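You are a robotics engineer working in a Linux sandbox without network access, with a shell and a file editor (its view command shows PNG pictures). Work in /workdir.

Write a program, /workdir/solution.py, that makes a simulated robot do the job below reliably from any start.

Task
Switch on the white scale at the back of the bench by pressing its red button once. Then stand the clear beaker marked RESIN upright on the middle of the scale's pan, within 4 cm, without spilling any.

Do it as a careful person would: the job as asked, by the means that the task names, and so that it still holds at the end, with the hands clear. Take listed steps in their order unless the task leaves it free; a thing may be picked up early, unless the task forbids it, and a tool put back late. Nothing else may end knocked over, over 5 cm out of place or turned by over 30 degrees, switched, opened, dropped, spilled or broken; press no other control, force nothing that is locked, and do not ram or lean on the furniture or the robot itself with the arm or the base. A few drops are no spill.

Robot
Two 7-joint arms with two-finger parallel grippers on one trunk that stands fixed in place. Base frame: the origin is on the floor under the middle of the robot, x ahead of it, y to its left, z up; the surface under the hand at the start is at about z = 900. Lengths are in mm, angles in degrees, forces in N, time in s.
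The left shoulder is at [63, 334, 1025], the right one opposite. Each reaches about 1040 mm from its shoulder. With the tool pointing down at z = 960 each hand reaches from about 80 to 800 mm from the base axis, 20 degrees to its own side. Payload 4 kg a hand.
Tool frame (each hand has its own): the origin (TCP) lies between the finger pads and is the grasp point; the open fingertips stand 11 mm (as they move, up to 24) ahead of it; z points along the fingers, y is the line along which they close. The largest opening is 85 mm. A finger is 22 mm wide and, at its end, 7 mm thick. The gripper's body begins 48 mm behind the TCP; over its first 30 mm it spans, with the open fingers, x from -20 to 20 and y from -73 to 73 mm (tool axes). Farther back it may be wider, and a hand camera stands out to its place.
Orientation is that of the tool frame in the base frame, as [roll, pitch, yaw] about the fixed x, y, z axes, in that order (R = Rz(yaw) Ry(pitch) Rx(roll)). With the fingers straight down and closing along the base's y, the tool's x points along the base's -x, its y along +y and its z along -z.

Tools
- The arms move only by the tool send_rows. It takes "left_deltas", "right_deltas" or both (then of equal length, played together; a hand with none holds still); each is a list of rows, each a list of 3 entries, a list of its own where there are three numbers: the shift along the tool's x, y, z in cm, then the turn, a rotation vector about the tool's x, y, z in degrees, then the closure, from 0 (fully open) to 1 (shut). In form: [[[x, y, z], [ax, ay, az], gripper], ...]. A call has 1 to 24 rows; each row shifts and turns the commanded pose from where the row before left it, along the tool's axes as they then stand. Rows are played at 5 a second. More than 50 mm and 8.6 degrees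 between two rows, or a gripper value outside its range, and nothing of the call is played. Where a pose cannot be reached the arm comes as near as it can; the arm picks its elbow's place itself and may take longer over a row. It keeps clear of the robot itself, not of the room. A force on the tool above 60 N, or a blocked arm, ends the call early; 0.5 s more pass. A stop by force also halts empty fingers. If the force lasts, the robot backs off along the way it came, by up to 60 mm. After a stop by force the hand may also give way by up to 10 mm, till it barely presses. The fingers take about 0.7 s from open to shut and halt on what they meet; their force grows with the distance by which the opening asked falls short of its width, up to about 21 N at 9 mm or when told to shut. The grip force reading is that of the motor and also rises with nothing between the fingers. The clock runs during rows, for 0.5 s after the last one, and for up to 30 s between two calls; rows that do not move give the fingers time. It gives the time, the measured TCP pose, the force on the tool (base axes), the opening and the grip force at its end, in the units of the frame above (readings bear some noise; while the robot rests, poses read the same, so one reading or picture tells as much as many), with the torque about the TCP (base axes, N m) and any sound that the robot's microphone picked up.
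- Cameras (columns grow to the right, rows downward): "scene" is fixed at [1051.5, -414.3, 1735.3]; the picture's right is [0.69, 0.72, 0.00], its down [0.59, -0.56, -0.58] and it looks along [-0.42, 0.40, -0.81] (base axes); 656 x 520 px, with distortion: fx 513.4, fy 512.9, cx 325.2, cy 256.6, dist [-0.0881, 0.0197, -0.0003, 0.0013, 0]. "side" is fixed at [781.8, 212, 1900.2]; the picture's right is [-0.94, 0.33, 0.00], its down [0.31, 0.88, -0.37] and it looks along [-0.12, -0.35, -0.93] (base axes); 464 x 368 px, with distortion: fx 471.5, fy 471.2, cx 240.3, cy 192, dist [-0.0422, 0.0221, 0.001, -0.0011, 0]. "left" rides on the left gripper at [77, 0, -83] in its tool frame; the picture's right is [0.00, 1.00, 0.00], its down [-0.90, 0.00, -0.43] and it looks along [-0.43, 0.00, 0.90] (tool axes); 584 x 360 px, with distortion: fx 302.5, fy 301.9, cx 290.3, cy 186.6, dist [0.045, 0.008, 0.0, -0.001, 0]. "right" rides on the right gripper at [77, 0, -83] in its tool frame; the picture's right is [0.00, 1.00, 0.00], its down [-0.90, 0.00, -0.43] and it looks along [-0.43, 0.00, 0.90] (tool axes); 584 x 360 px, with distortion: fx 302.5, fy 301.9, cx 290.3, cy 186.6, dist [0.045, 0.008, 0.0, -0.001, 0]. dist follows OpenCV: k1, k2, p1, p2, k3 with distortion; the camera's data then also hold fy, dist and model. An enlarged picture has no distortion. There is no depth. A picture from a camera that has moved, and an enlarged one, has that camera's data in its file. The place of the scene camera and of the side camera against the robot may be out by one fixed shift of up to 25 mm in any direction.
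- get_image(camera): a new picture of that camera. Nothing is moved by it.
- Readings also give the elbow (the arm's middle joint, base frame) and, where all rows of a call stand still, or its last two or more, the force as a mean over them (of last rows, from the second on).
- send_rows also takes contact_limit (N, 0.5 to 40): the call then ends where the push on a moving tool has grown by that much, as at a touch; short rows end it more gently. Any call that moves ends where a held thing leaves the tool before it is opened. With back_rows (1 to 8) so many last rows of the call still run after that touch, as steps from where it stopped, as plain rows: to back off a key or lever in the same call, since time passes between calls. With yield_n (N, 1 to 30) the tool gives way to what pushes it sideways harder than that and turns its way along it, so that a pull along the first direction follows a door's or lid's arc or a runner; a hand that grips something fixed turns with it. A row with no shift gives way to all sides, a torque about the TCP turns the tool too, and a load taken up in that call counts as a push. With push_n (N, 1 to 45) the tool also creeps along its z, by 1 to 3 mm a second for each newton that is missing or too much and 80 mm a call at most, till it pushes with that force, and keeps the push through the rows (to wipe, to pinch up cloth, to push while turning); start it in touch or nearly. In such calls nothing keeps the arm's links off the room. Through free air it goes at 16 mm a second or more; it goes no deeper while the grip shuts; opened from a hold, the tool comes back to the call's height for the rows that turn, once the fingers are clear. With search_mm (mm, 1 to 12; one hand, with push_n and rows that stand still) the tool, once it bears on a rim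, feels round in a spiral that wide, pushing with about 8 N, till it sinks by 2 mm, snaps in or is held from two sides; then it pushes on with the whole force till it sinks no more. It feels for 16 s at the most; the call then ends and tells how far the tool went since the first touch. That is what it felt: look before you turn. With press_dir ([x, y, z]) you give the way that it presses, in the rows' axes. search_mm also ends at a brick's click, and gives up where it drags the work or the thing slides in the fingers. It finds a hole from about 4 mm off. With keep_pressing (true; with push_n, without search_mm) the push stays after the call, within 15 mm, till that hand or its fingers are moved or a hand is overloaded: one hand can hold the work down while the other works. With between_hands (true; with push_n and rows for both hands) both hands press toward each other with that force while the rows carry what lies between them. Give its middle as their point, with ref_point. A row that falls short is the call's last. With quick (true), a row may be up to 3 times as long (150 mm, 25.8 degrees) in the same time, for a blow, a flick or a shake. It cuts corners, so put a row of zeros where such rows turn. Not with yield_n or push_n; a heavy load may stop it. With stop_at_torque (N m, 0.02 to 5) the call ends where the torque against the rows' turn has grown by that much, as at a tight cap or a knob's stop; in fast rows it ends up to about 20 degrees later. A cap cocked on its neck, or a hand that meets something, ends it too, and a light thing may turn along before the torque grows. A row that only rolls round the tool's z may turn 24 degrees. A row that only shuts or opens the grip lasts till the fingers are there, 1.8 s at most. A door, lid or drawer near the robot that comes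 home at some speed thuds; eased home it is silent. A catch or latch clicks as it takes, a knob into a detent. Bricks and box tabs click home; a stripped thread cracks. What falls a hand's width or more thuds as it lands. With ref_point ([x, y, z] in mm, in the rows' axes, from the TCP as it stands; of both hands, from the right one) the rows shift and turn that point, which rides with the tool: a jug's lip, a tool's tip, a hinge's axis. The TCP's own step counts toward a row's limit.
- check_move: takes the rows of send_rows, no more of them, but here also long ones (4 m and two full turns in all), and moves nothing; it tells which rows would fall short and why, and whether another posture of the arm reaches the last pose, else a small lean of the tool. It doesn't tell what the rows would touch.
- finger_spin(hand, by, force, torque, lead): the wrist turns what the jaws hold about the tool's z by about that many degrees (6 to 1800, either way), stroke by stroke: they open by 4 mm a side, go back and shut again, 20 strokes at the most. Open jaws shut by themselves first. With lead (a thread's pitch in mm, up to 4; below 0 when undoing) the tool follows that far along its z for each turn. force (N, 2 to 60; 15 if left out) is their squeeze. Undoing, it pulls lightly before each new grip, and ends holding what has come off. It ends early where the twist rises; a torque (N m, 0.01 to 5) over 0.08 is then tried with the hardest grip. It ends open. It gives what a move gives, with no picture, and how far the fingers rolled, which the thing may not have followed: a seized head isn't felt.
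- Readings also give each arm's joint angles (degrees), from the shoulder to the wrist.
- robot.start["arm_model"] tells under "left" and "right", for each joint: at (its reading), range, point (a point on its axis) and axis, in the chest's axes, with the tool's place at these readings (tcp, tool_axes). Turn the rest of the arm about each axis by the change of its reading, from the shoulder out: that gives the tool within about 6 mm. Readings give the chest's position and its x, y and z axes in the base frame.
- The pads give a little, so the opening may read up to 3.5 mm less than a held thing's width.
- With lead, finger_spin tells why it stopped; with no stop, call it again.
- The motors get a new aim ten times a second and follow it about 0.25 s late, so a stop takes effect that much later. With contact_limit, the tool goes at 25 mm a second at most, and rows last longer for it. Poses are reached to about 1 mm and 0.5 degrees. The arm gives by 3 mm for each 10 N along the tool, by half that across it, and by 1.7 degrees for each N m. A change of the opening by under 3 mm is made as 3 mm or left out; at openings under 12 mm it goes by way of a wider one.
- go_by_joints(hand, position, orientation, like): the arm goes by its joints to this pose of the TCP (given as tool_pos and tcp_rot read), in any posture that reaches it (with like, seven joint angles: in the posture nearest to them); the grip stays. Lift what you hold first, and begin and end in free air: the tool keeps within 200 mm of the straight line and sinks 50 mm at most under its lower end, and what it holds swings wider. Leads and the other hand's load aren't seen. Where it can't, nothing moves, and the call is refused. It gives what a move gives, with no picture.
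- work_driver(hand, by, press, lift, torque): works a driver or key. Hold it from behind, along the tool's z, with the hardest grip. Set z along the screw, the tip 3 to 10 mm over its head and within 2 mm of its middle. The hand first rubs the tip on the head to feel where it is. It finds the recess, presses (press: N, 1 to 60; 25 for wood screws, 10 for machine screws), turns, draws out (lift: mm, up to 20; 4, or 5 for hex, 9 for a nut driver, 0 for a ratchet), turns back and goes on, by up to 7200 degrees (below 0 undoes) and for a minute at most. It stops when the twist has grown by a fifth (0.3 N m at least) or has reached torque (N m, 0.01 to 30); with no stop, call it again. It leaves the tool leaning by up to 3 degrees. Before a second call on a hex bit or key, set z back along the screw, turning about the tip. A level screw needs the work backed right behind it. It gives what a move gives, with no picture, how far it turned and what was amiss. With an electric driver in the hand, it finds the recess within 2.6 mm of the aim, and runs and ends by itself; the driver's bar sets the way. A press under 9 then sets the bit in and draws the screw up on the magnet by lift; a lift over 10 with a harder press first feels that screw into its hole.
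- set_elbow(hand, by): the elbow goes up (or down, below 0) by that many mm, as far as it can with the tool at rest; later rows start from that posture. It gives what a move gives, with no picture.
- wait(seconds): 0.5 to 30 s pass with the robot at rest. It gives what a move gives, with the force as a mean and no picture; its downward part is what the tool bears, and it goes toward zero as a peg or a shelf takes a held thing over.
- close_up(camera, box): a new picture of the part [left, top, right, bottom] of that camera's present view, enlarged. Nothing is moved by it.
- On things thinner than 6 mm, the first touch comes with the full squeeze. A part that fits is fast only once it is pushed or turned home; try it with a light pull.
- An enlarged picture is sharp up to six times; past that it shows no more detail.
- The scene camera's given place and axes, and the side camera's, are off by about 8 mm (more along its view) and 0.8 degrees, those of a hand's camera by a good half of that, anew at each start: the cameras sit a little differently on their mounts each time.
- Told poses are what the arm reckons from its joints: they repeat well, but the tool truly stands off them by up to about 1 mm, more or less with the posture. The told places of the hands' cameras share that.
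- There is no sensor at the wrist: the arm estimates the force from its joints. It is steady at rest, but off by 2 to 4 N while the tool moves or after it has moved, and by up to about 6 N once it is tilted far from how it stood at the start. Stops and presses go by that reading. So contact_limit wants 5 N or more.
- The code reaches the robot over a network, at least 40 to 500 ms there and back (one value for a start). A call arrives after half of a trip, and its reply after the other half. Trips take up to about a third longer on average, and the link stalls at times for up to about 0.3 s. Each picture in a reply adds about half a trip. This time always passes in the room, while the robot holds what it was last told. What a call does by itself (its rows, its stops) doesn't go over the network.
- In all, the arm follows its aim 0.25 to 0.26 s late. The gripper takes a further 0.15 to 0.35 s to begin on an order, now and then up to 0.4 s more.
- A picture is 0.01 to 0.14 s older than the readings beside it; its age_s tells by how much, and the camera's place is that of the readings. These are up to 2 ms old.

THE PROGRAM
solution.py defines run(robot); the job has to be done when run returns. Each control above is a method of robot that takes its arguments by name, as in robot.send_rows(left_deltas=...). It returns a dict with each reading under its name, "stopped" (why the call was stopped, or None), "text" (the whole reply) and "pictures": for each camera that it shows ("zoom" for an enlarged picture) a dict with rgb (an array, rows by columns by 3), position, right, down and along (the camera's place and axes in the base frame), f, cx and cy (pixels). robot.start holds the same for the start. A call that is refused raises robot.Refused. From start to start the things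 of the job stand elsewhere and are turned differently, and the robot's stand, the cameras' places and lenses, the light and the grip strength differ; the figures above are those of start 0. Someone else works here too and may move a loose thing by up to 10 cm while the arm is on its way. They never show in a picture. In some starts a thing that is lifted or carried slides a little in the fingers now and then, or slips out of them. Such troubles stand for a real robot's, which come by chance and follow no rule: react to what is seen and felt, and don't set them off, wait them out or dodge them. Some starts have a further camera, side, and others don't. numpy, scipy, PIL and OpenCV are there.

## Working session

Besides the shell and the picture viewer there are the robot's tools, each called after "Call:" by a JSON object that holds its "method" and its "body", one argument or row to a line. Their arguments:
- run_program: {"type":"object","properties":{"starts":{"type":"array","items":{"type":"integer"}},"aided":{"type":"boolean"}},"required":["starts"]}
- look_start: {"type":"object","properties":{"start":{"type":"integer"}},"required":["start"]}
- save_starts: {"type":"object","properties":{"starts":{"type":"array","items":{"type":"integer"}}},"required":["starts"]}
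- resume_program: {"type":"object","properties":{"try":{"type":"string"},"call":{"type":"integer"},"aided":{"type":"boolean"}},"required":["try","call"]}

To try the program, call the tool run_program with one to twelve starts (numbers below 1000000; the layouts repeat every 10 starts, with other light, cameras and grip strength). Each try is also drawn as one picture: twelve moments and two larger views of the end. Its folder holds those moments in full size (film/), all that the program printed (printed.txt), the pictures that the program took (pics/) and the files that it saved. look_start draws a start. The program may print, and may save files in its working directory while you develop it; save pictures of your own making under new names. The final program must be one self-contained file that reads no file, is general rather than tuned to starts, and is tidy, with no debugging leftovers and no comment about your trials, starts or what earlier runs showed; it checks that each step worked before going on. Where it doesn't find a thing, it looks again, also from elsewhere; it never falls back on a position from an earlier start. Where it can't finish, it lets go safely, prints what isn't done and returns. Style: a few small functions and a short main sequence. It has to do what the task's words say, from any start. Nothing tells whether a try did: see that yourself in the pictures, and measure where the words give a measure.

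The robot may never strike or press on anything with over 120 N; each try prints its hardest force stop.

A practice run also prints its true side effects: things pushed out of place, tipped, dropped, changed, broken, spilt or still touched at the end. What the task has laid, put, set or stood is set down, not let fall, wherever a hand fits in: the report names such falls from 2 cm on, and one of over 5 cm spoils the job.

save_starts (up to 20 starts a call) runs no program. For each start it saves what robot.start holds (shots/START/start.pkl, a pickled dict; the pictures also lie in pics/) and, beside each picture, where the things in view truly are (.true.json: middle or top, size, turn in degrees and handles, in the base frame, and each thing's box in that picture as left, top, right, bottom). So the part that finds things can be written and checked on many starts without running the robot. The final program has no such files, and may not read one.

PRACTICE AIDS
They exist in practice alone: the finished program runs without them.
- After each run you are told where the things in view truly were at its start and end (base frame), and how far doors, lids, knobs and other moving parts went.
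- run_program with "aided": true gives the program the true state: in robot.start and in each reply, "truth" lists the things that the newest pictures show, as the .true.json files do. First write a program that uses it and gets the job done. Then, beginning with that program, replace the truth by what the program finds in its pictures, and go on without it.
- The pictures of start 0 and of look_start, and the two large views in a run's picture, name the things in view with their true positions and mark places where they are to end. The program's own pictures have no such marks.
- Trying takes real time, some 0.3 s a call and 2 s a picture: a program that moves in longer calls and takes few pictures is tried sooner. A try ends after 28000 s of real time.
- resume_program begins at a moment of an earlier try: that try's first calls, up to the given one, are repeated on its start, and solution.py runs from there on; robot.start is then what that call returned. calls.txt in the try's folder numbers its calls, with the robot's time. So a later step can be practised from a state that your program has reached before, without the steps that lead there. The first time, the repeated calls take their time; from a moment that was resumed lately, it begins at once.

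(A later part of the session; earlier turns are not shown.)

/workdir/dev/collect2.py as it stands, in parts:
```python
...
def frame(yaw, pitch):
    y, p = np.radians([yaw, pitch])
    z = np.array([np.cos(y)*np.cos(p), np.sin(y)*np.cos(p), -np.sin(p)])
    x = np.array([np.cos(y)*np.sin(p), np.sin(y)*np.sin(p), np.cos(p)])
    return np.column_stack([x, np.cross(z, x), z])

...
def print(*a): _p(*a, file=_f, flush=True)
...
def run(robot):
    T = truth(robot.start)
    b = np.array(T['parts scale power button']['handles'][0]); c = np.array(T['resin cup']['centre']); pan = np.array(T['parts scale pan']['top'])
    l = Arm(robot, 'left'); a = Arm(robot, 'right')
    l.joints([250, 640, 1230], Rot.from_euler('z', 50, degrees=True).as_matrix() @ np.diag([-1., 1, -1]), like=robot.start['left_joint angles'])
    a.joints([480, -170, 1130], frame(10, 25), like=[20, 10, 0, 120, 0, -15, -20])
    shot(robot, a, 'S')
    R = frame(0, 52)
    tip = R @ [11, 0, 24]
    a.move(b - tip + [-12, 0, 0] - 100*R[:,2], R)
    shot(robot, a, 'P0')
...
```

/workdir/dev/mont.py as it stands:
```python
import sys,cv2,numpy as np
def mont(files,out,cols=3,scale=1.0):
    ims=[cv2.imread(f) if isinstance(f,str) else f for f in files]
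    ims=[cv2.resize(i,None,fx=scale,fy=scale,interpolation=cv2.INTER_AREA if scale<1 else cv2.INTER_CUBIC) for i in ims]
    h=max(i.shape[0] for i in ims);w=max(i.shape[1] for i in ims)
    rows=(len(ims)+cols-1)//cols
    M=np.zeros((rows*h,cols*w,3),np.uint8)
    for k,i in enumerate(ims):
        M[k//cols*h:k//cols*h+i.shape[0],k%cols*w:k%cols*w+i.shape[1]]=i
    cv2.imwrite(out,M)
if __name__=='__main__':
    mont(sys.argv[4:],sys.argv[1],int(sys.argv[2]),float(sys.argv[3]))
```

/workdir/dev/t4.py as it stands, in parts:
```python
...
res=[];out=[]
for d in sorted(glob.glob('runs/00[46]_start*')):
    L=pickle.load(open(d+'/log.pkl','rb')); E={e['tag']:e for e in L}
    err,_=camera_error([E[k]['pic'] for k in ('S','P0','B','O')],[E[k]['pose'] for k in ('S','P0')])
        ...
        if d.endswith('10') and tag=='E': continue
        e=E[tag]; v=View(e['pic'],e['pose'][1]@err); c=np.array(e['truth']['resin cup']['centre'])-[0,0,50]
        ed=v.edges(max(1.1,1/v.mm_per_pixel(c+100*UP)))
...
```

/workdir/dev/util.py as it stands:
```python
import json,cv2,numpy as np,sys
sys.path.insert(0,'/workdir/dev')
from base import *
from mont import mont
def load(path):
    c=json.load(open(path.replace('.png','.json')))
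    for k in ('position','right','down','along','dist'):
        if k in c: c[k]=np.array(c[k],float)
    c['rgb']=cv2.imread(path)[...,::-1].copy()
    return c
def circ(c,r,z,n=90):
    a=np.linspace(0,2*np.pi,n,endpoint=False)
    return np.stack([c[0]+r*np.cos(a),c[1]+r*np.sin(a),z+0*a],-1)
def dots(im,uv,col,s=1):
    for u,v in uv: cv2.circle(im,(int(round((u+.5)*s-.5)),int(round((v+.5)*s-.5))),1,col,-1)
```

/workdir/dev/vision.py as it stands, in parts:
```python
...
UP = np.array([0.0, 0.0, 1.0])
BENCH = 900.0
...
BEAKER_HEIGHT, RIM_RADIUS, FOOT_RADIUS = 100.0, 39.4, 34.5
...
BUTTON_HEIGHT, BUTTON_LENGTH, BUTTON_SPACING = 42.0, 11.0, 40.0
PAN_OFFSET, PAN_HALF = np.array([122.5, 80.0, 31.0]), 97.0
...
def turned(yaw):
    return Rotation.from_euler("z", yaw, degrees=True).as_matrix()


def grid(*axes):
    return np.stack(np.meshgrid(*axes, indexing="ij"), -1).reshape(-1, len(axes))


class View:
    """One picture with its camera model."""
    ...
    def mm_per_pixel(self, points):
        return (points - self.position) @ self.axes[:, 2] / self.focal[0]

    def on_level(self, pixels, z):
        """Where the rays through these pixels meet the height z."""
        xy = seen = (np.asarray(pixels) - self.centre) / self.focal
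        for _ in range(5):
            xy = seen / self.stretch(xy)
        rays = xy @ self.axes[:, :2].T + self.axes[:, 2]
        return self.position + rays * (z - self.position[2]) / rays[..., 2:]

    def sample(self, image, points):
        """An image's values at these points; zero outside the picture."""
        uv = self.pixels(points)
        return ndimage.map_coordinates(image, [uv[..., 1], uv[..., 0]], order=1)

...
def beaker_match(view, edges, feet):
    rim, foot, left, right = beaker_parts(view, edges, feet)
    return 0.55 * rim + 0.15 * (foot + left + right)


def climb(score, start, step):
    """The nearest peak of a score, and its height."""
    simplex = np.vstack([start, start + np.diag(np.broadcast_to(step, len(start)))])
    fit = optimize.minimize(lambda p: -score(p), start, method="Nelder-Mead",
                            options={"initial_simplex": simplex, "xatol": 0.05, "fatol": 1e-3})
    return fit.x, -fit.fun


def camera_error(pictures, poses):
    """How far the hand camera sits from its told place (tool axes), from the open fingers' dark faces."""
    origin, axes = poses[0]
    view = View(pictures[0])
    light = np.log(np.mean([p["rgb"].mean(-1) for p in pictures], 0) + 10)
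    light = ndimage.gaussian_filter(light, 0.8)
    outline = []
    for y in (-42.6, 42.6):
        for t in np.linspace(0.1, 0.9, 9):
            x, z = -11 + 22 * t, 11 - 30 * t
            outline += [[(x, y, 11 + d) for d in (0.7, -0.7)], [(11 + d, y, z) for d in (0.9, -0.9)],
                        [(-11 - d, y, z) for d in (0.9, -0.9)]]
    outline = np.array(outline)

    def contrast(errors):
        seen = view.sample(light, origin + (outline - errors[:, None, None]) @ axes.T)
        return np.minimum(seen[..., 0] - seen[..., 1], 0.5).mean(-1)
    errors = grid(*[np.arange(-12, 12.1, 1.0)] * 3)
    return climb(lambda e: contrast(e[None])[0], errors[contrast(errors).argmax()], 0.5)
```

View /workdir/view/a.png

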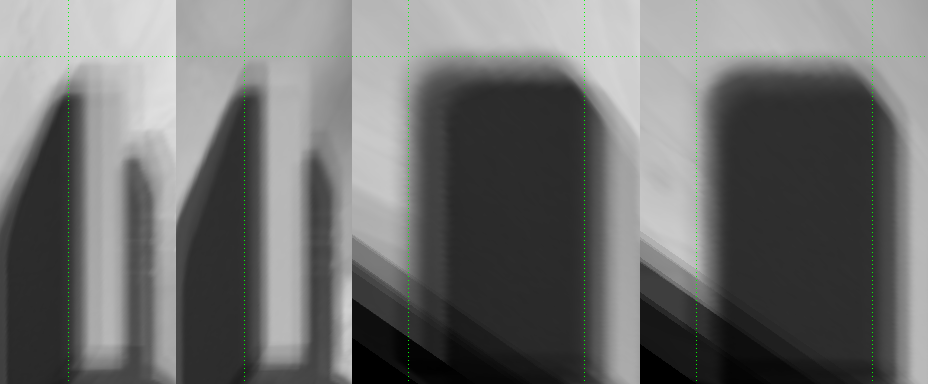

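```bash
cd /workdir; python3 - <<'E'
s=open('dev/vision.py').read()
s=s[:s.index('def camera_error')]+'''def camera_error(pictures, origin, axes):
    """How far the hand camera sits from its told place (tool axes), judged by the open fingers' pads."""
    view = View(pictures[-1])
    light = ndimage.gaussian_filter(np.log(np.mean([p["rgb"].mean(-1) for p in pictures], 0) + 10), 0.8)
    borders = []  # a point on a border of the pad, and the way toward its lighter side
    for side in (-1, 1):
        for t in np.linspace(0.1, 0.9, 9):
            borders += [[(20 * t - 10, 42.6 * side, 9.3), (0, 0, 1)],
                        [(-10.5, 42.6 * side, 9 - 30 * t), (-1, 0, 0)],
                        [(11, 44.3 * side, 9 - 34 * t), (0, side, 0)],
                        [(11, 49.8 * side, -3 - 22 * t), (0, -side, 0)]]
    points, lighter = np.array(borders).transpose(1, 0, 2)

    def contrast(errors):
        bright, dark = (view.sample(light, origin + (points + way * lighter - errors[..., None, :]) @ axes.T)
                        for way in (0.8, -0.8))
        return np.minimum(bright - dark, 0.4).mean(-1)

    errors = grid(*[np.arange(-16, 16.1, 1.0)] * 3)
    return climb(contrast, errors[contrast(errors).argmax()], 0.5)


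def spots(view, low_hue, hue_span):
    """The places of button-sized patches of one colour, at the height of the buttons."""
    hue, saturation, value = view.hsv.astype(int).transpose(2, 0, 1)
    mask = ((hue - low_hue) % 180 < hue_span) & (saturation > 110) & (value > 45)
    _, _, stats, middles = cv2.connectedComponentsWithStats(mask.astype(np.uint8))
    places = view.on_level(middles[1:], BENCH + BUTTON_HEIGHT)
    widths = np.sqrt(stats[1:, cv2.CC_STAT_AREA]) * view.mm_per_pixel(places)
    return places[(widths > 9) & (widths < 24)]


def see_scale(view):
    """The red button's middle and the scale's yaw: a red and a blue button side by side under a square pan."""
    edges = view.edges(1.5)
    corners = PAN_OFFSET + PAN_HALF * np.array([(-1, -1, 0), (-1, 1, 0), (1, 1, 0), (1, -1, 0), (-1, -1, 0)])
    outline = np.vstack([np.linspace(a, b, 12) for a, b in zip(corners, corners[1:])])
    found = []
    for red in spots(view, 168, 22):
        for blue in spots(view, 98, 30):
            yaw = np.degrees(np.arctan2(red[0] - blue[0], blue[1] - red[1]))
            if abs(np.linalg.norm(blue - red) - BUTTON_SPACING) < 7 and abs(yaw) < 45:
                poses = grid(np.arange(-8, 9, 2.), np.arange(-6, 7, 2.), yaw + np.arange(-8, 8.1, 1.0))
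                lines = red + poses[:, None] * (1, 1, 0) + outline @ turned(poses[:, 2]).transpose(0, 2, 1)
                scores = view.match(edges, lines)
                found.append((scores.max(), red, poses[scores.argmax()], yaw))
    return sorted(found, key=lambda f: -f[0])


def see_held(view, grasp, axes):
    """The foot and the tilt (degrees, top forward) of a beaker between the fingers, from its rim."""
    left = -axes[:, 1]
    forward = np.cross(left, UP)
    edges = view.edges(2.0)
    around = np.linspace(0, 2 * np.pi, 61)[:, None]

    def shape(pose):
        ahead, above, tilt, aside = np.moveaxis(pose[..., None, None], -3, 0)
        axis = UP * np.cos(np.radians(tilt)) + forward * np.sin(np.radians(tilt))
        top = grasp + ahead * forward + aside * left + above * axis
        return top, axis, np.cos(around) * left + np.sin(around) * np.cross(left, axis)

    def score(pose):
        top, _, spokes = shape(pose)
        return sum(view.match(edges, top + (RIM_RADIUS + wall) * spokes) for wall in (-0.9, 0.9)) / 2

    poses = grid(np.arange(-12, 21, 2.), np.arange(14, 72, 2.), np.arange(-30, 31, 3.), [0.0])
    pose, match = climb(score, poses[score(poses).argmax()], 1.0)
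    top, axis, _ = shape(pose)
    return (top - BEAKER_HEIGHT * axis)[0], pose, match
'''
open('dev/vision.py','w').write(s)
E
cat > dev/t5.py <<'E'
from util import *
from vision import *
import glob,time
for d in sorted(glob.glob('runs/00[46]_start*')):
    L=pickle.load(open(d+'/log.pkl','rb')); E={e['tag']:e for e in L}
    t=time.time();err,sc=camera_error([E[k]['pic'] for k in ('P0','S')],*E['S']['pose']);t=time.time()-t
    err2,sc2=camera_error([E[k]['pic'] for k in ('B',)],*E['B']['pose'])
    print(d[-8:],err.round(1),round(sc,2),err2.round(1),round(sc2,2),round(t,1))
    V=lambda k:View(E[k]['pic'],E[k]['pose'][1]@err)
    b=np.array(E['S']['truth']['parts scale power button']['handles'][0])+[5.5,0,0]
    print('   scale',*[[(round(s,2),(r-b)[:2].round(1).tolist(),p.round(1).tolist(),round(y,1)) for s,r,p,y in see_scale(V(k))] for k in ('S','P0')],sep=' | ')
    o=''
    for tag in ('B','O','H','G0'):
        e=E[tag]; v=V(tag); c=np.array(e['truth']['resin cup']['centre'])-[0,0,50]
        ed=v.edges(max(1.1,1/v.mm_per_pixel(c+100*UP)))
        p,s=climb(lambda p:beaker_match(v,ed,np.array([[*p,c[2]]]))[0],c[:2],1.5); dd=np.array([*p,c[2]])-c;h=e['pose'][1]
        o+=' %s %.1f %.1f (%.2f)'%(tag,dd@h[:,1],dd@np.cross(UP,h[:,1]),s)
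    print('  ',o); o=''
    for tag in ('G','C','L','A'):
        e=E[tag]; c=e['truth']['resin cup']; t=time.time();foot,pose,m=see_held(V(tag),*e['pose']);t=time.time()-t; h=e['pose'][1]
        dd=foot+50*(UP*np.cos(np.radians(pose[2]))+np.cross(UP,h[:,1])*np.sin(np.radians(pose[2])))-c['centre']
        o+=' %s l%.1f f%.1f z%.1f t%.0f/%d (%.2f)'%(tag,dd@h[:,1],dd@np.cross(UP,h[:,1]),dd[2],pose[2],c['tilt'],m)
    print('  ',o,round(t,1))
E
python3 dev/t5.py | sed 's/np.float64//g'
```

```text
4_start2 [3. 1. 3.] 0.39 [3.9 1.9 3.2] 0.38 1.6
   scale | [((0.71), [-5.1, 0.7], [-4.0, -2.0, 0.7], (-0.3))] | [((0.31), [-1.9, 0.6], [-4.0, 0.0, -0.8], (0.2))]
    B -2.3 -3.8 (0.85) O -2.1 -2.6 (0.88) H -1.2 -1.5 (0.89) G0 -1.1 0.4 (0.89)
    G l-0.5 f-1.0 z-0.1 t1/0 (0.72) C l-0.7 f-1.2 z0.0 t2/0 (0.72) L l-0.4 f-1.8 z-0.2 t1/0 (0.68) A l0.1 f-1.3 z0.4 t1/0 (0.66) 0.4
4_start3 [-4.3 -1.3  0.6] 0.4 [-4.1 -0.9  1.7] 0.39 1.6
   scale | [((0.66), [2.3, -0.8], [4.0, 2.0, 0.1], (-0.9))] | [((0.27), [0.9, -1.2], [-4.0, -6.0, -0.6], (0.4))]
    B 4.9 5.2 (0.77) O 0.4 0.8 (0.75) H 0.1 0.9 (0.78) G0 0.4 1.0 (0.81)
    G l-0.6 f-0.7 z0.5 t-0/0 (0.80) C l-0.9 f0.7 z-0.0 t-2/0 (0.81) L l-0.2 f0.0 z0.2 t-1/1 (0.69) A l-0.1 f-0.4 z0.2 t2/2 (0.77) 0.6
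4_start4 [ 0.5  7.5 -8. ] 0.4 [ 1.   8.  -8.8] 0.39 1.5
   scale | [((0.66), [-2.1, 3.2], [-2.0, -2.0, 1.1], (1.1))] | [((0.33), [-0.5, 1.8], [-4.0, 0.0, -0.1], (0.9))]
    B -5.1 -3.2 (0.73) O -2.5 -1.5 (0.85) H -1.6 -0.8 (0.75) G0 -2.0 0.6 (0.76)
    G l-1.2 f0.3 z-0.4 t0/0 (0.80) C l-1.7 f1.5 z-0.5 t-0/0 (0.81) L l-1.0 f0.8 z-0.9 t-0/1 (0.81) A l-1.7 f0.3 z-0.4 t2/3 (0.81) 0.4
4_start6 [ 6.5 -2.3 -7.3] 0.36 [ 7.  -3.  -6.7] 0.4 1.2
   scale | [((0.63), [-1.7, -0.2], [0.0, -2.0, 1.0], (-0.0))] | [((0.35), [0.1, 0.2], [-2.0, 0.0, 0.2], (0.2))]
    B 0.5 -3.2 (0.82) O 0.4 -3.2 (0.86) H 0.2 -3.2 (0.81) G0 0.4 -2.3 (0.79)
    G l0.5 f-2.1 z-0.3 t0/0 (0.65) C l1.0 f-1.3 z-0.8 t-0/0 (0.67) L l1.1 f-0.6 z0.0 t1/1 (0.75) A l0.7 f-0.6 z0.2 t-0/0 (0.71) 0.4
_start10 [ 0.4 -2.8 -1. ] 0.38 [-0.4 -3.4 -0.8] 0.39 1.1
   scale | [((0.62), [0.7, -1.9], [2.0, 0.0, 0.6], (-1.4))] | [((0.3), [1.2, -2.3], [-4.0, 2.0, -0.4], (-0.4))]
    B 5.0 0.0 (0.73) O 2.8 0.7 (0.73) H 1.0 1.4 (0.79) G0 1.0 -0.8 (0.83)
    G l1.5 f-1.8 z1.2 t1/0 (0.86) C l-1.1 f-39.0 z25.4 t20/0 (0.31) L l17.4 f-18.5 z126.5 t21/0 (0.51) A l168.2 f201.2 z96.9 t29/0 (0.33) 0.4
_start11 [ 2.8  2.8 -0.6] 0.39 [4.1 3.2 0.8] 0.38 1.5
   scale | [((0.66), [0.8, 1.6], [2.0, 2.0, -0.6], (-1.6))] | [((0.29), [0.5, 0.5], [-2.0, -6.0, -0.6], (-0.6))]
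    B -2.6 0.1 (0.73) O -1.3 -0.5 (0.79) H -1.2 -2.5 (0.81) G0 -0.4 -1.6 (0.81)
    G l0.1 f-2.0 z-0.0 t0/0 (0.74) C l0.5 f-1.1 z-0.5 t-1/0 (0.75) L l0.5 f-1.9 z0.1 t0/0 (0.65) A l-0.1 f-1.3 z0.2 t-1/0 (0.70) 0.4
6_start5 [-4.1  7.6  0.9] 0.4 [-4.   7.2  1.1] 0.4 1.2
   scale | [((0.69), [-0.3, 1.6], [0.0, 0.0, -0.1], (-0.1))] | [((0.29), [0.5, 1.0], [-8.0, -6.0, 1.1], (0.1))]
    B -1.3 -1.1 (0.84) O 0.3 -1.6 (0.84) H -0.1 -3.0 (0.81) G0 -0.6 -1.2 (0.82)
    G l0.5 f-2.0 z0.2 t1/0 (0.79) C l0.3 f-1.3 z-0.1 t0/0 (0.79) L l1.7 f-0.9 z-0.3 t1/0 (0.67) A l-0.5 f-1.0 z-0.5 t1/2 (0.79) 0.4
6_start7 [-3.5 -1.7  6.1] 0.38 [-2.9 -2.4  6.9] 0.39 1.2
   scale | [((0.66), [3.9, -0.5], [2.0, 2.0, -0.7], (-0.7))] | [((0.29), [1.1, -0.5], [-8.0, -2.0, -3.0], (0.0))]
    B 0.2 1.6 (0.86) O 0.3 0.3 (0.87) H -0.1 -2.1 (0.85) G0 0.5 -1.5 (0.82)
    G l-1.1 f-3.3 z0.3 t-0/0 (0.63) C l0.6 f-2.8 z-0.1 t1/0 (0.71) L l0.5 f-2.2 z0.2 t0/0 (0.67) A l0.2 f-1.0 z0.2 t-1/0 (0.71) 0.4
6_start8 [ 5.5 -0.7 -9.7] 0.4 [  5.6  -0.3 -10.3] 0.4 1.2
   scale | [((0.72), [-1.3, -2.3], [-2.0, 0.0, -0.3], (-0.3))] | [((0.37), [-1.0, -1.1], [-6.0, 0.0, -1.3], (-0.3))]
    B 3.4 -3.9 (0.82) O 1.7 -2.2 (0.83) H 1.0 -2.6 (0.80) G0 -0.0 -2.4 (0.66)
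    G l0.6 f-0.0 z-2.9 t-1/0 (0.74) C l0.2 f-1.5 z-2.3 t0/0 (0.77) L l0.4 f-0.6 z-2.6 t-1/0 (0.80) A l-0.1 f-0.0 z-1.8 t-1/0 (0.75) 0.4
6_start9 [3.7 1.7 0.6] 0.4 [ 3.5  2.8 -0.3] 0.39 1.1
   scale | [((0.66), [2.1, 0.1], [0.0, -2.0, 1.2], (-0.8))] | [((0.33), [0.7, 0.2], [-2.0, 0.0, -0.4], (0.6))]
    B 1.0 0.4 (0.67) O -0.1 0.4 (0.80) H -0.3 -0.2 (0.81) G0 -1.1 1.2 (0.85)
    G l-1.2 f0.1 z-0.0 t0/0 (0.73) C l-0.7 f1.1 z-0.3 t-1/0 (0.73) L l-1.7 f0.9 z-0.3 t-2/0 (0.73) A l-0.1 f-0.4 z0.2 t-1/0 (0.69) 0.4
```

```bash
cd /workdir; cat > dev/main.py <<'E'
"""Switch the white scale on, then stand the RESIN beaker on the middle of its pan.

The right arm does the job and finds everything with its hand camera; the left arm is parked.
Lengths are in mm and angles in degrees, in the base frame unless said otherwise.
"""
from collections import namedtuple

import cv2
import numpy as np
from scipy import ndimage, optimize
from scipy.spatial.transform import Rotation

UP = np.array([0.0, 0.0, 1.0])
BENCH = 900.0
CLUTTER_TOP = BENCH + 75    # the tallest of the things that stand around the beaker
TRAVEL_HEIGHT = BENCH + 230

# The right arm.
SHOULDER = np.array([63.0, -334.0, 1025.0])
UPPER_ARM, FOREARM, HAND = 421.0, 314.0, 310.0
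SHUT_TIP = np.array([11.0, 0.0, 24.0])  # upper edge of the shut fingertips, tool axes
UNDERSIDE = np.array([(x, side * y, z) for side in (-1, 1) for x, y, z in (  # of the open hand, tool axes
    (-11, 50, 11), (-11, 54, -10), (-14, 62, -30), (-20, 73, -48), (-20, 73, -78), (-20, 25, -60),
    (-35, 15, -80), (-38, 15, -115), (-43, 18, -150), (-43, 18, -185))], float)

# The beaker, which narrows toward its foot, and how it is taken.
BEAKER_HEIGHT, RIM_RADIUS, FOOT_RADIUS, TAPER = 100.0, 39.4, 34.5, 0.058
GRASP_HEIGHT, GRASP_PITCH = 50.0, 24.0

# The scale, from the middle of its red button: (into the scale, to the left, up).
BUTTON_HEIGHT, BUTTON_SPACING = 42.0, 40.0
BUTTON_FACE = np.array([-5.5, 0.0, 0.0])
DISPLAY = np.array([9.0, 120.0, 0.0])
PAN, PAN_HALF_WIDTH = np.array([122.5, 80.0, 31.0]), 97.0
PRESS_PITCH = 52.0

# Where to look from: tool position, yaw, pitch.
SCALE_VIEWPOINTS = (((480, -170, 1130), 10, 25), ((520, 0, 1170), 10, 25), ((540, -300, 1170), 0, 25))
BENCH_VIEWPOINTS = (((350, 50, 1240), 38, 40), ((520, 20, 1220), 20, 40), ((290, 190, 1200), 60, 40),
                    ((400, -150, 1240), 10, 45), ((700, -60, 1180), 15, 28))

Scale = namedtuple("Scale", "button yaw")


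class Trouble(Exception):
    """A step did not work."""


# ---------------------------------------------------------------- geometry

def ring(angles):
    """Level unit vectors at these angles (radians)."""
    return np.stack([np.cos(angles), np.sin(angles), np.zeros_like(angles)], -1)


def heading(yaw):
    return ring(np.radians(yaw))


def bearing(vector):
    return np.degrees(np.arctan2(vector[1], vector[0]))


def tool_axes(yaw, pitch):
    """Fingers along the yaw and pitched down, closing level, with the camera on top."""
    return Rotation.from_euler("ZYZ", [yaw, 90 + pitch, 180], degrees=True).as_matrix()


def on_scale(scale, offsets):
    return scale.button + offsets @ Rotation.from_euler("z", -scale.yaw, degrees=True).as_matrix()


def grid(*axes):
    return np.stack(np.meshgrid(*axes, indexing="ij"), -1).reshape(-1, len(axes))


def peak(score, candidates, step=1.0):
    """The best of the candidates, refined, and its score."""
    scores = np.concatenate([score(part) for part in np.array_split(candidates, 1 + len(candidates) // 4000)])
    start = candidates[scores.argmax()]
    simplex = np.vstack([start, start + step * np.eye(len(start))])
    fit = optimize.minimize(lambda p: -score(p[None])[0], start, method="Nelder-Mead",
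                            options={"initial_simplex": simplex, "xatol": 0.05, "fatol": 1e-3})
    return fit.x, -fit.fun


def elbow_up(position, axes):
    """Joint angles for a tool pose with the elbow at its highest; None if the pose is awkward to reach."""
    wrist = position - HAND * axes[:, 2]
    span = wrist - SHOULDER
    reach = np.linalg.norm(span)
    if not 270 < reach < 725 or np.hypot(*wrist[:2]) < 150:
        return None
    bend = np.arccos((reach ** 2 - UPPER_ARM ** 2 - FOREARM ** 2) / (2 * UPPER_ARM * FOREARM))
    lean = np.arccos(span[2] / reach) - np.arctan2(FOREARM * np.sin(bend), UPPER_ARM + FOREARM * np.cos(bend))
    turn, lean, bend = bearing(span), np.degrees(lean), np.degrees(bend)
    forearm = Rotation.from_euler("ZY", [turn, lean + bend], degrees=True)
    twist, flex, roll = (forearm.inv() * Rotation.from_matrix(axes * (-1, -1, 1))).as_euler("ZYZ", degrees=True)
    if abs(twist) > 90:
        twist, flex, roll = twist - np.copysign(180, twist), -flex, roll - np.copysign(180, roll)
    return [float(angle) for angle in (turn, lean, 0, bend, -twist, flex, -roll)] if abs(flex) < 105 else None


# ---------------------------------------------------------------- seeing

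class View:
    """A picture of the hand camera, with the camera's model and the pose of the tool that carries it."""

    def __init__(self, picture, tool, axes, camera_error):
        self.rgb, self.tool, self.tool_axes = picture["rgb"], tool, axes
        self.hue, self.saturation, self.value = cv2.cvtColor(self.rgb, cv2.COLOR_RGB2HSV).astype(int).transpose(2, 0, 1)
        self.position = picture["position"] + axes @ camera_error
        self.axes = np.column_stack([picture[name] for name in ("right", "down", "along")])
        self.focal = np.array([picture["f"], picture.get("fy", picture["f"])])
        self.centre = np.array([picture["cx"], picture["cy"]])
        self.radial = picture.get("dist", (0.0, 0.0))[:2]

    def stretch(self, xy):
        squared = np.minimum((xy ** 2).sum(-1, keepdims=True), 2.0)
        return 1 + squared * (self.radial[0] + squared * self.radial[1])

    def pixels(self, points):
        local = (points - self.position) @ self.axes
        xy = local[..., :2] / np.maximum(local[..., 2:], 1.0)
        return xy * self.stretch(xy) * self.focal + self.centre

    def mm_per_pixel(self, points):
        return (points - self.position) @ self.axes[:, 2] / self.focal[0]

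    def on_level(self, pixels, z):
        """Where the rays through these pixels meet the height z."""
        xy = distorted = (pixels - self.centre) / self.focal
        for _ in range(5):
            xy = distorted / self.stretch(xy)
        rays = xy @ self.axes[:, :2].T + self.axes[:, 2]
        return self.position + rays * (z - self.position[2]) / rays[..., 2:]

    def sample(self, image, points):
        """An image's values where these points are seen; zero outside the picture."""
        uv = self.pixels(points)
        return ndimage.map_coordinates(image, [uv[..., 1], uv[..., 0]], order=1)

    def coloured(self):
        return (self.saturation > 100) & (self.value > 40)

    def edges(self, blur):
        """The direction of edges and thin lines, however faint, as complex numbers of twice the angle."""
        image = cv2.GaussianBlur(self.rgb.astype(np.float32), (0, 0), 0.6 * blur)
        slope = cv2.Sobel(image, cv2.CV_32F, 1, 0) + 1j * cv2.Sobel(image, cv2.CV_32F, 0, 1)
        energy = ndimage.gaussian_filter((abs(slope) ** 2).sum(-1), blur)
        return -ndimage.gaussian_filter((slope ** 2).sum(-1), blur) / (energy + 2 * np.median(energy) + 1e-6)

    def match(self, edges, lines):
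        """How well the edges follow polylines (..., points, 3), from -1 to 1."""
        uv = self.pixels(lines)
        steps = np.diff(uv[..., 0] + 1j * uv[..., 1])
        seen = self.sample(edges, (lines[..., 1:, :] + lines[..., :-1, :]) / 2)
        return (seen * np.conj(steps) ** 2 / (abs(steps) ** 2 + 1e-9)).real.mean(-1)


def see_camera_error(view, earlier_rgb):
    """How far the camera sits from its told place (tool axes), judged by the pads of the open fingers."""
    light = ndimage.gaussian_filter(np.log(np.mean([view.rgb, earlier_rgb], (0, 3)) + 10), 0.8)
    borders = []  # a point on a border of a pad, and the way to the border's lighter side
    for side, t in grid([-1, 1], np.linspace(0.1, 0.9, 9)):
        borders += [[(20 * t - 10, 42.6 * side, 9.3), (0, 0, 1)], [(-10.5, 42.6 * side, 9 - 30 * t), (-1, 0, 0)],
                    [(11, 44.3 * side, 9 - 34 * t), (0, side, 0)], [(11, 49.8 * side, -3 - 22 * t), (0, -side, 0)]]
    points, lighter = np.array(borders).transpose(1, 0, 2)

    def contrast(errors):
        bright, dark = (view.sample(light, view.tool + (points + way * lighter - errors[:, None]) @ view.tool_axes.T)
                        for way in (0.8, -0.8))
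        return np.minimum(bright - dark, 0.4).mean(-1)

    return peak(contrast, grid(*[np.arange(-16.0, 17.0)] * 3), 0.5)[0]


def see_buttons(view):
    """Every place where a red button has a blue one at its left, as on the front of the scale."""
    def spots(first_hue, hues):
        mask = view.coloured() & ((view.hue - first_hue) % 180 < hues)
        _, _, stats, middles = cv2.connectedComponentsWithStats(mask.astype(np.uint8))
        places = view.on_level(middles[1:], BENCH + BUTTON_HEIGHT)
        widths = np.sqrt(stats[1:, cv2.CC_STAT_AREA]) * view.mm_per_pixel(places)
        return places[(widths > 9) & (widths < 24)]

    return [Scale(red, bearing(blue - red) - 90) for red in spots(168, 22) for blue in spots(98, 30)
            if abs(np.linalg.norm(blue - red) - BUTTON_SPACING) < 7 and abs(bearing(blue - red) - 90) < 45]


def see_scale(view):
    """The scale: the two buttons with the square pan above them. None if it is not seen."""
    edges = view.edges(1.5)
    corners = PAN + PAN_HALF_WIDTH * np.array([(-1, -1, 0), (-1, 1, 0), (1, 1, 0), (1, -1, 0), (-1, -1, 0)])
    outline = np.vstack([np.linspace(a, b, 12, endpoint=False) for a, b in zip(corners, corners[1:])])
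    for button, yaw in see_buttons(view):
        def fit(poses):
            return view.match(edges, np.array([on_scale(Scale(button + (x, y, 0), a), outline) for x, y, a in poses]))
        pose, score = peak(fit, grid(np.arange(-8.0, 9, 2), np.arange(-6.0, 7, 2), yaw + np.arange(-8, 9)))
        if score > 0.4:
            return Scale(button, pose[2])
    return None


def see_display_lit(view, scale):
    green = view.rgb[..., 1].astype(float) - view.rgb[..., (0, 2)].mean(-1) > 35
    window = on_scale(scale, DISPLAY + grid([0], np.arange(-50, 51), np.arange(-15, 16)))
    return view.sample(green.astype(float), window).mean() > 0.01


def see_beaker(view, scale, around, within):
    """The foot of the beaker, standing upright on the bench or the pan near a place; None if it is not seen."""
    edges = view.edges(np.clip(1 / view.mm_per_pixel(around + BEAKER_HEIGHT * UP), 1.1, 3.0))
    bright_colour = (view.coloured() & (view.value > 90)).astype(float)
    pan = on_scale(scale, PAN)

    def stand(places):
        over_pan = (abs(places - pan[:2]) < PAN_HALF_WIDTH).all(-1)
        return np.column_stack([places, np.where(over_pan, pan[2], BENCH)])

    def fit(places):
        feet = stand(places)[:, None]
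        x, y, z = np.moveaxis(view.position - feet, -1, 0)
        facing, spread = np.arctan2(y, x), np.arccos(np.minimum((FOOT_RADIUS + TAPER * z) / np.hypot(x, y), 0.95))
        heights = np.linspace(0, 0.9 * BEAKER_HEIGHT, 9)[:, None]
        rim = feet + BEAKER_HEIGHT * UP + RIM_RADIUS * ring(np.linspace(0, 2 * np.pi, 41))
        base = feet + (FOOT_RADIUS - 1) * ring(facing + spread * np.linspace(-1, 1, 13))
        sides = [feet + heights * UP + (FOOT_RADIUS + TAPER * heights) * ring(facing + way * spread) for way in (-1, 1)]
        shape = 0.55 * view.match(edges, rim) + 0.15 * sum(view.match(edges, line) for line in (base, *sides))
        return shape - 0.6 * view.sample(bright_colour, (rim + 4 * sides[0][:, 4:5] + 4 * sides[1][:, 4:5]) / 9).mean(-1)

    steps = np.arange(-within, within + 1, 4.0 if within > 150 else 2.0)
    place, score = peak(fit, around[:2] + grid(steps, steps))
    return stand(place[None])[0] if score > 0.48 else None


def see_between_fingers(view):
    """The foot and the tilt (top forward) of the beaker between the fingers, from its rim; None if it is not seen."""
    left = -view.tool_axes[:, 1]
    forward = np.cross(left, UP)
    edges = view.edges(2.0)
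    circle = ring(np.linspace(0, 2 * np.pi, 61))

    def rim(poses):
        ahead, aside, above, tilt = poses.T[..., None, None]
        axis = UP * np.cos(np.radians(tilt)) + forward * np.sin(np.radians(tilt))
        middle = view.tool + ahead * forward + aside * left + above * axis
        return middle, axis, circle[:, :1] * left + circle[:, 1:2] * np.cross(left, axis)

    def fit(poses):
        middle, _, spokes = rim(poses)
        return sum(view.match(edges, middle + (RIM_RADIUS + wall) * spokes) for wall in (-0.9, 0.9)) / 2

    pose, score = peak(fit, grid(np.arange(-12.0, 21, 2), [-3, 0, 3], np.arange(12, 72, 2), np.arange(-30, 31, 3)))
    middle, axis, _ = rim(pose[None])
    return ((middle - BEAKER_HEIGHT * axis)[0, 0], pose[3]) if score > 0.45 else None


def see_room(view):
    """A function that tells how far points are seen to be from the coloured things on the bench."""
    free = ~view.coloured()
    tips = view.pixels(view.tool + np.array([(11, 36, 11), (11, -36, 11)]) @ view.tool_axes.T).astype(int)
    free[tips[:, 1].min():, :tips[:, 0].min()] = free[tips[:, 1].min():, tips[:, 0].max():] = False
    distance = ndimage.distance_transform_edt(free)
    return lambda points: view.sample(distance, points) * view.mm_per_pixel(points)


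# ---------------------------------------------------------------- moving

class Arm:
    """The right arm, moved by poses in the base frame. A move that does not arrive raises Trouble."""

    def __init__(self, robot):
        self.robot, self.reading, self.closure, self.camera_error = robot, robot.start, 0.0, None

    @property
    def position(self):
        return np.array(self.reading["right_tool_pos"], float)

    @property
    def axes(self):
        return Rotation.from_euler("xyz", self.reading["right_tcp_rot"], degrees=True).as_matrix()

    @property
    def yaw(self):
        return bearing(self.axes[:, 2])

    @property
    def pitch(self):
        return -np.degrees(np.arcsin(self.axes[2, 2]))

    @property
    def holding(self):
        return self.closure > 0 and 62 < self.reading["right_opening"] < 83

    def look(self):
        picture = self.robot.get_image(camera="right")["pictures"]["right"]
        if self.camera_error is None:
            as_told = View(picture, self.position, self.axes, np.zeros(3))
            self.camera_error = see_camera_error(as_told, self.robot.start["pictures"]["right"]["rgb"])
        return View(picture, self.position, self.axes, self.camera_error)

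    def swing(self, position, yaw, pitch):
        """Go by the joints through free air, ending with the elbow up."""
        position, axes = np.array(position, float), tool_axes(yaw, pitch)
        angles = Rotation.from_matrix(axes).as_euler("xyz", degrees=True)
        self.reading = self.robot.go_by_joints(hand="right", position=position.tolist(), orientation=angles.tolist(),
                                               like=elbow_up(position, axes))
        self.check_arrival(position)

    def rows(self, position, axes, row_mm, row_degrees):
        shift, turn = position - self.position, Rotation.from_matrix(self.axes.T @ axes).as_rotvec(degrees=True)
        count = int(max(np.linalg.norm(shift) / row_mm, np.linalg.norm(turn) / row_degrees)) + 1
        on_the_way = self.axes @ Rotation.from_rotvec(np.outer(np.arange(count), turn / count), degrees=True).as_matrix()
        return [[(shift @ now / count / 10).tolist(), (turn / count).tolist(), self.closure] for now in on_the_way]

    def send(self, rows, **options):
        self.reading = self.robot.send_rows(right_deltas=rows, **options)
        return self.reading["stopped"]

    def move(self, position, axes=None, speed=150, **options):
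        """Go along a straight line at this speed (mm/s), in legs, between which the elbow is kept off the bench."""
        axes = self.axes if axes is None else axes
        verdict = self.robot.check_move(right_deltas=self.rows(position, axes, 60, 15))["text"]
        if "fall short" in verdict:
            raise Trouble(verdict)
        for _ in range(20):
            if self.reading["right_elbow"][2] < BENCH + 250:
                self.reading = self.robot.set_elbow(hand="right", by=120)
            rows = self.rows(position, axes, speed / 5, 5)
            if self.send(rows[:10], **options):
                raise Trouble(self.reading["stopped"])
            if len(rows) <= 10:
                break
        if np.linalg.norm(self.position - position) > 2:
            self.send(self.rows(position, axes, speed / 5, 5)[:10], **options)
        self.check_arrival(position)

    def check_arrival(self, position):
        if self.reading["stopped"] or np.linalg.norm(self.position - position) > 6:
            raise Trouble(self.reading["stopped"] or "the hand did not arrive")

    def feel(self, shift, force):
        """Creep along a shift until something pushes back with this force."""
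        self.send(self.rows(self.position + shift, self.axes, max(2, np.linalg.norm(shift) / 23), 5), contact_limit=force)

    def grip(self, closure):
        self.closure = closure
        self.send([[[0, 0, 0], [0, 0, 0], closure]] * 3)


def park_left_arm(robot):
    reading = robot.go_by_joints(hand="left", position=[230, 660, 1240], orientation=[180, 0, -125],
                                 like=robot.start["left_joint angles"])
    if reading["stopped"]:
        raise Trouble(reading["stopped"])


def set_down(arm, foot_above):
    """Lower the held beaker, whose foot is about this far above its place, until it stands; open the fingers."""
    if foot_above > 20:
        arm.move(arm.position - (foot_above - 15) * UP, speed=50, contact_limit=12)
    for _ in range(3):
        arm.feel(-25 * UP, 7)
        held = see_between_fingers(arm.look())
        if arm.reading["stopped"]:
            break
    arm.grip(0.0)


def withdraw(arm):
    """Open the fingers, draw them back level from whatever is between them, and rise."""
    if arm.closure:
        arm.grip(0.0)
    if arm.position[2] < TRAVEL_HEIGHT - 10:
        arm.move(arm.position - 55 * heading(arm.yaw) + 10 * UP, speed=60)
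        arm.move(arm.position * (1, 1, 0) - 50 * heading(arm.yaw) + TRAVEL_HEIGHT * UP)


# ---------------------------------------------------------------- the steps of the job

def find_scale(arm):
    for viewpoint in SCALE_VIEWPOINTS:
        arm.swing(*viewpoint)
        scale = see_scale(arm.look())
        if scale is not None:
            return scale
    raise Trouble("the scale was not found")


def before_button(scale, gap, lift=0.0):
    """The tool pose with the shut fingertips a gap before the button, then lifted back along the fingers."""
    axes = tool_axes(scale.yaw, PRESS_PITCH)
    return on_scale(scale, BUTTON_FACE - (gap, 0, 0)) - axes @ (SHUT_TIP + (0, 0, lift)), axes


def switch_on(arm, scale):
    """Press the red button, and again only if the display stays dark. Returns the scale as seen from near by."""
    for force in (15, 28, 42, None):
        arm.move(*before_button(scale, 12, 100))
        view = arm.look()
        near = [s.button for s in see_buttons(view) if np.linalg.norm(s.button - scale.button) < 25]
        scale = Scale(near[0], scale.yaw) if near else scale
        if see_display_lit(view, scale):
            return scale
        if force is None:
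            raise Trouble("the display stays dark")
        arm.grip(1.0)
        arm.move(*before_button(scale, 12))
        arm.feel((18 + force / 2) * heading(scale.yaw), force)
        arm.move(*before_button(scale, 12), speed=60)


def find_beaker(arm, scale):
    """The beaker's foot, and the view that shows it."""
    for position, yaw, pitch in BENCH_VIEWPOINTS:
        arm.swing(position, yaw, pitch)
        view = arm.look()
        foot = see_beaker(view, scale, np.array([*position[:2], BENCH]) + 250 * heading(yaw), 400)
        if foot is not None:
            return foot, view
    raise Trouble("the beaker was not found standing upright")


def approach(foot, yaw):
    """The tool positions on the way to the beaker: above it, lower, just before it, and around it."""
    grasp = foot + GRASP_HEIGHT * UP
    stations = ((110, max(TRAVEL_HEIGHT - grasp[2], 110)), (85, 95), (52, 8), (3, 0))
    return [grasp - back * heading(yaw) + up * UP for back, up in stations]


def roomiest_yaw(foot, views):
    """The direction from which the hand can take the beaker with most room around it."""
    rooms = [see_room(view) for view in views]
    straight = bearing(foot - SHOULDER)

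    def cost(yaw):
        axes, stations = tool_axes(yaw, GRASP_PITCH), approach(foot, yaw)
        if any(elbow_up(station, axes) is None for station in stations):
            return np.inf
        points = np.vstack([station + UNDERSIDE @ axes.T for station in np.linspace(*stations[2:], 3)])
        room = np.max([points[:, 2] - CLUTTER_TOP] + [room_at(points) for room_at in rooms], 0)
        return (np.maximum(32 - room, 0) ** 2).mean() + 0.1 * abs(yaw - straight)

    yaw = min(straight + np.arange(-75, 61, 5), key=cost)
    if cost(yaw) == np.inf:
        raise Trouble("the beaker is out of reach")
    return yaw


def sight(arm, scale, foot):
    """Look at the beaker again; it has to be about where it was."""
    view = arm.look()
    seen = see_beaker(view, scale, foot, 24)
    if seen is None or np.linalg.norm(seen - foot) > 24:
        raise Trouble("the beaker is no longer where it was seen")
    return seen, view


def take_beaker(arm, scale, foot, survey):
    """Close in on the beaker, looking again at every station, and grip it. Returns where it stands."""
    first_yaw = roomiest_yaw(foot, [survey])
    arm.swing(approach(foot, first_yaw)[0], first_yaw, GRASP_PITCH)
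    foot, view = sight(arm, scale, foot)
    yaw = roomiest_yaw(foot, [survey, view])
    if abs(yaw - first_yaw) > 15:
        arm.swing(approach(foot, yaw)[0], yaw, GRASP_PITCH)
    axes = tool_axes(yaw, GRASP_PITCH)
    arm.move(approach(foot, yaw)[1], axes)
    foot, _ = sight(arm, scale, foot)
    arm.move(approach(foot, yaw)[2], axes, contact_limit=12)
    foot, _ = sight(arm, scale, foot)
    arm.move(approach(foot, yaw)[2], axes, contact_limit=12)
    arm.move(approach(foot, yaw)[3], axes, speed=50, contact_limit=12)
    held = see_between_fingers(arm.look())
    if held is None or np.linalg.norm((held[0] - foot)[:2]) > 10:
        raise Trouble("the beaker is not between the fingers")
    arm.grip(1.0)
    if not arm.holding:
        raise Trouble("the fingers did not close on the beaker")
    return foot


def carry(arm, goal, yaw):
    """Bring the held beaker's foot to a goal, upright, in legs; before each, see how it sits in the fingers."""
    for _ in range(15):
        if not arm.holding:
            raise Trouble("the beaker left the fingers")
        held = see_between_fingers(arm.look())
        foot, tilt = held or (arm.position - GRASP_HEIGHT * UP, arm.pitch - GRASP_PITCH)
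        remaining = np.linalg.norm(goal - foot)
        if remaining < 6:
            return
        share = min(1, 160 / remaining)
        axes = tool_axes(arm.yaw + share * (yaw - arm.yaw), np.clip(arm.pitch - tilt, 8, 30))
        aim = foot + (goal - foot) * (share, share, 1)
        arm.move(aim + axes @ arm.axes.T @ (arm.position - foot), axes, speed=90)
    raise Trouble("the beaker keeps sliding in the fingers")


def move_beaker(arm, foot, pan):
    """Lift the gripped beaker and stand it on the pan; if that fails, stand it back where it was."""
    height, yaw = max(pan[2], CLUTTER_TOP) + 30, arm.yaw
    above_start, above_pan = (np.array([*place[:2], height]) for place in (foot, pan))
    try:
        carry(arm, above_start, yaw)
        carry(arm, above_pan, bearing(pan - SHOULDER))
        set_down(arm, height - pan[2])
    finally:
        if arm.holding:
            carry(arm, above_start, yaw)
            set_down(arm, height - foot[2])


def weigh_beaker(arm, scale):
    pan = on_scale(scale, PAN)
    for _ in range(6):
        withdraw(arm)
        foot, view = see_beaker(arm.look(), scale, pan, 24), None
        if foot is None:
            foot, view = find_beaker(arm, scale)
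        if np.linalg.norm(foot - pan) < 35:
            return
        try:
            move_beaker(arm, take_beaker(arm, scale, foot, view), pan)
        except (Trouble, arm.robot.Refused) as trouble:
            print("Trying again:", trouble)
    raise Trouble("the beaker could not be brought to the pan")


def run(robot):
    arm = Arm(robot)
    undone = "the scale is not switched on and the beaker is not on its pan"
    try:
        park_left_arm(robot)
        scale = switch_on(arm, find_scale(arm))
        undone = "the beaker is not on the pan"
        weigh_beaker(arm, scale)
        print("Done: the scale is on and the beaker stands on the middle of its pan.")
    except (Trouble, robot.Refused) as trouble:
        print(f"Not done: {undone} ({trouble}).")
E
cat > dev/wrap.py <<'E'


# ---- development wrapper
import pickle as _pk, traceback as _tb
_log = open('log.txt', 'w'); _shots = []; _state = {}
def _w(*a): print(*a, file=_log, flush=True)
def _r(x):
    if isinstance(x, (tuple, list)): return [_r(v) for v in x]
    try: return np.round(x, 2).tolist()
    except Exception: return type(x).__name__
class _Robot:
    def __init__(s, r): s._r, s.start, s.Refused = r, r.start, r.Refused
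    def __getattr__(s, name):
        def call(**kw):
            try: o = getattr(s._r, name)(**kw)
            except s.Refused as e: _w('REFUSED', name, e); raise
            T = {t['name']: t for t in o.get('truth', [])}; c = T.get('resin cup')
            if name == 'check_move':
                if 'every row' not in o['text']: _w('CHECK', o['text'])
            elif name == 'get_image':
                a = _state['arm']
                _shots.append(dict(pic=o['pictures']['right'], truth=T, pose=(a.position, a.axes), err=a.camera_error, caller=_tb.extract_stack()[-3].name))
                _w('PIC', len(_shots)-1, _shots[-1]['caller'], c and (c['centre'], c['tilt']))
            else:
                _w(name, o['time_s'], o['right_tool_pos'], o['right_tcp_rot'], 'F', o['right_force'], 'q', np.round(o['right_joint angles']).astype(int).tolist(), 'el', o['right_elbow'], 'op', o['right_opening'], o['right_grip_force'], o.get('heard', ''), o['stopped'] and 'STOP ' + o['stopped'][:130])
            return o
        return call
def _spy(name):
    f = globals()[name]
    def g(*a, **k):
        o = f(*a, **k); _w('  ', name, _r(o)); return o
    globals()[name] = g
for _n in ('peak', 'see_scale', 'see_display_lit', 'roomiest_yaw', 'see_between_fingers'): _spy(_n)
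_init = Arm.__init__
def _ini(s, r): _init(s, r); _state['arm'] = s
Arm.__init__ = _ini
_run = run
def run(robot):
    try: _run(_Robot(robot))
    finally: _pk.dump(_shots, open('shots.pkl', 'wb'))
E
cat > dev/t6.py <<'E'
import sys; sys.path.insert(0,'dev')
import pickle,glob,time,numpy as np,main as M,base
from main import *
assert np.allclose(tool_axes(30,24),base.frame(30,24))
print([np.round(elbow_up(np.array(p,float),tool_axes(y,t))).tolist() for p,y,t in SCALE_VIEWPOINTS+BENCH_VIEWPOINTS])
sc=[];pk=M.peak
def peak(*a):
    o=pk(*a); sc.append(round(float(o[1]),2)); return o
M.peak=peak
for d in sorted(glob.glob('runs/00[46]_start*')):
    L=pickle.load(open(d+'/log.pkl','rb')); E={e['tag']:e for e in L}; sc.clear(); t=time.time()
    err=see_camera_error(View(E['S']['pic'],*E['S']['pose'],np.zeros(3)),E['B']['pic']['rgb'])
    V=lambda k:View(E[k]['pic'],*E[k]['pose'],err)
    s=see_scale(V('S')); c=np.array(E['B']['truth']['resin cup']['centre'])-50*UP
    f=see_beaker(V('B'),s,np.array([350,50,900])+250*heading(38),400)
    y=[round(x-bearing(c-SHOULDER)) for x in (roomiest_yaw(f,[V('B')]),roomiest_yaw(f,[V('B'),V('O')]))]
    r=[see_beaker(V(k),s,f,24) for k in('H','G0')]; h=see_between_fingers(V('G')); e=see_beaker(V('E'),s,on_scale(s,PAN),24); e0=see_beaker(V('P2'),s,on_scale(s,PAN),24)
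    print(d[-7:],(on_scale(s,PAN)-E['S']['truth']['parts scale pan']['top']).round(),[bool(see_display_lit(V(k),s)) for k in('S','P0','P1','P2')],(f-c).round(),y,sc,round(time.time()-t,1))
E
python3 dev/t6.py
```

```text
[[39.0, -11.0, 0.0, 135.0, -77.0, -27.0, 63.0], [58.0, 8.0, 0.0, 109.0, 81.0, 43.0, -103.0], [10.0, -11.0, 0.0, 127.0, -87.0, -9.0, 83.0], [67.0, -8.0, 0.0, 98.0, 30.0, 48.0, -41.0], [49.0, 6.0, 0.0, 88.0, 33.0, 44.0, -44.0], [71.0, 3.0, 0.0, 95.0, 16.0, 33.0, -21.0], [50.0, -17.0, 0.0, 101.0, 31.0, 62.0, -47.0], [29.0, 18.0, 0.0, 91.0, 51.0, 16.0, -56.0]]
_start2 [-4. -1.  0.] [False, False, False, True] [-4. -1.  0.] [60, 20] [0.39, 0.76, 0.85, 0.89, 0.88, 0.72, 0.77, 0.0] 3.5
_start3 [ 3. -1.  0.] [False, False, False, True] [ 7. -0.  0.] [-45, -40] [0.4, 0.71, 0.77, 0.78, 0.81, 0.8, 0.72, 0.0] 4.1
_start4 [-2.  3.  0.] [False, False, False, True] [-6.  2.  0.] [-5, -5] [0.4, 0.72, 0.73, 0.75, 0.76, 0.8, 0.73, 0.0] 3.5
_start6 [-2. -1.  0.] [False, False, False, True] [-2. -3.  0.] [-60, -60] [0.4, 0.69, 0.82, 0.8, 0.78, 0.66, 0.75, 0.0] 3.1
start10 [ 2. -3.  0.] [False, False, False, True] [ 3. -4.  0.] [-65, -65] [0.4, 0.68, 0.73, 0.79, 0.83, 0.86, 0.1, 0.0] 3.4
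start11 [ 3. -1.  0.] [False, False, False, True] [-1.  2.  0.] [10, 10] [0.4, 0.72, 0.74, 0.81, 0.81, 0.74, 0.75, 0.0] 3.7
_start5 [ 1. -0.  0.] [False, False, False, True] [-2.  0.  0.] [0, 0] [0.39, 0.74, 0.84, 0.81, 0.82, 0.79, 0.72, 0.0] 3.6
_start7 [ 5. -2.  0.] [False, False, False, False] [2. 1. 0.] [60, 25] [0.39, 0.72, 0.86, 0.84, 0.82, 0.69, 0.76, 0.0] 3.2
_start8 [ 0. -3.  0.] [False, False, False, True] [-1. -5.  0.] [0, 0] [0.4, 0.77, 0.82, 0.8, 0.67, 0.74, 0.74, 0.0] 3.7
_start9 [ 3. -1.  0.] [False, False, False, False] [ 1. -1.  0.] [60, 30] [0.4, 0.71, 0.67, 0.81, 0.85, 0.73, 0.76, 0.0] 3.8
```

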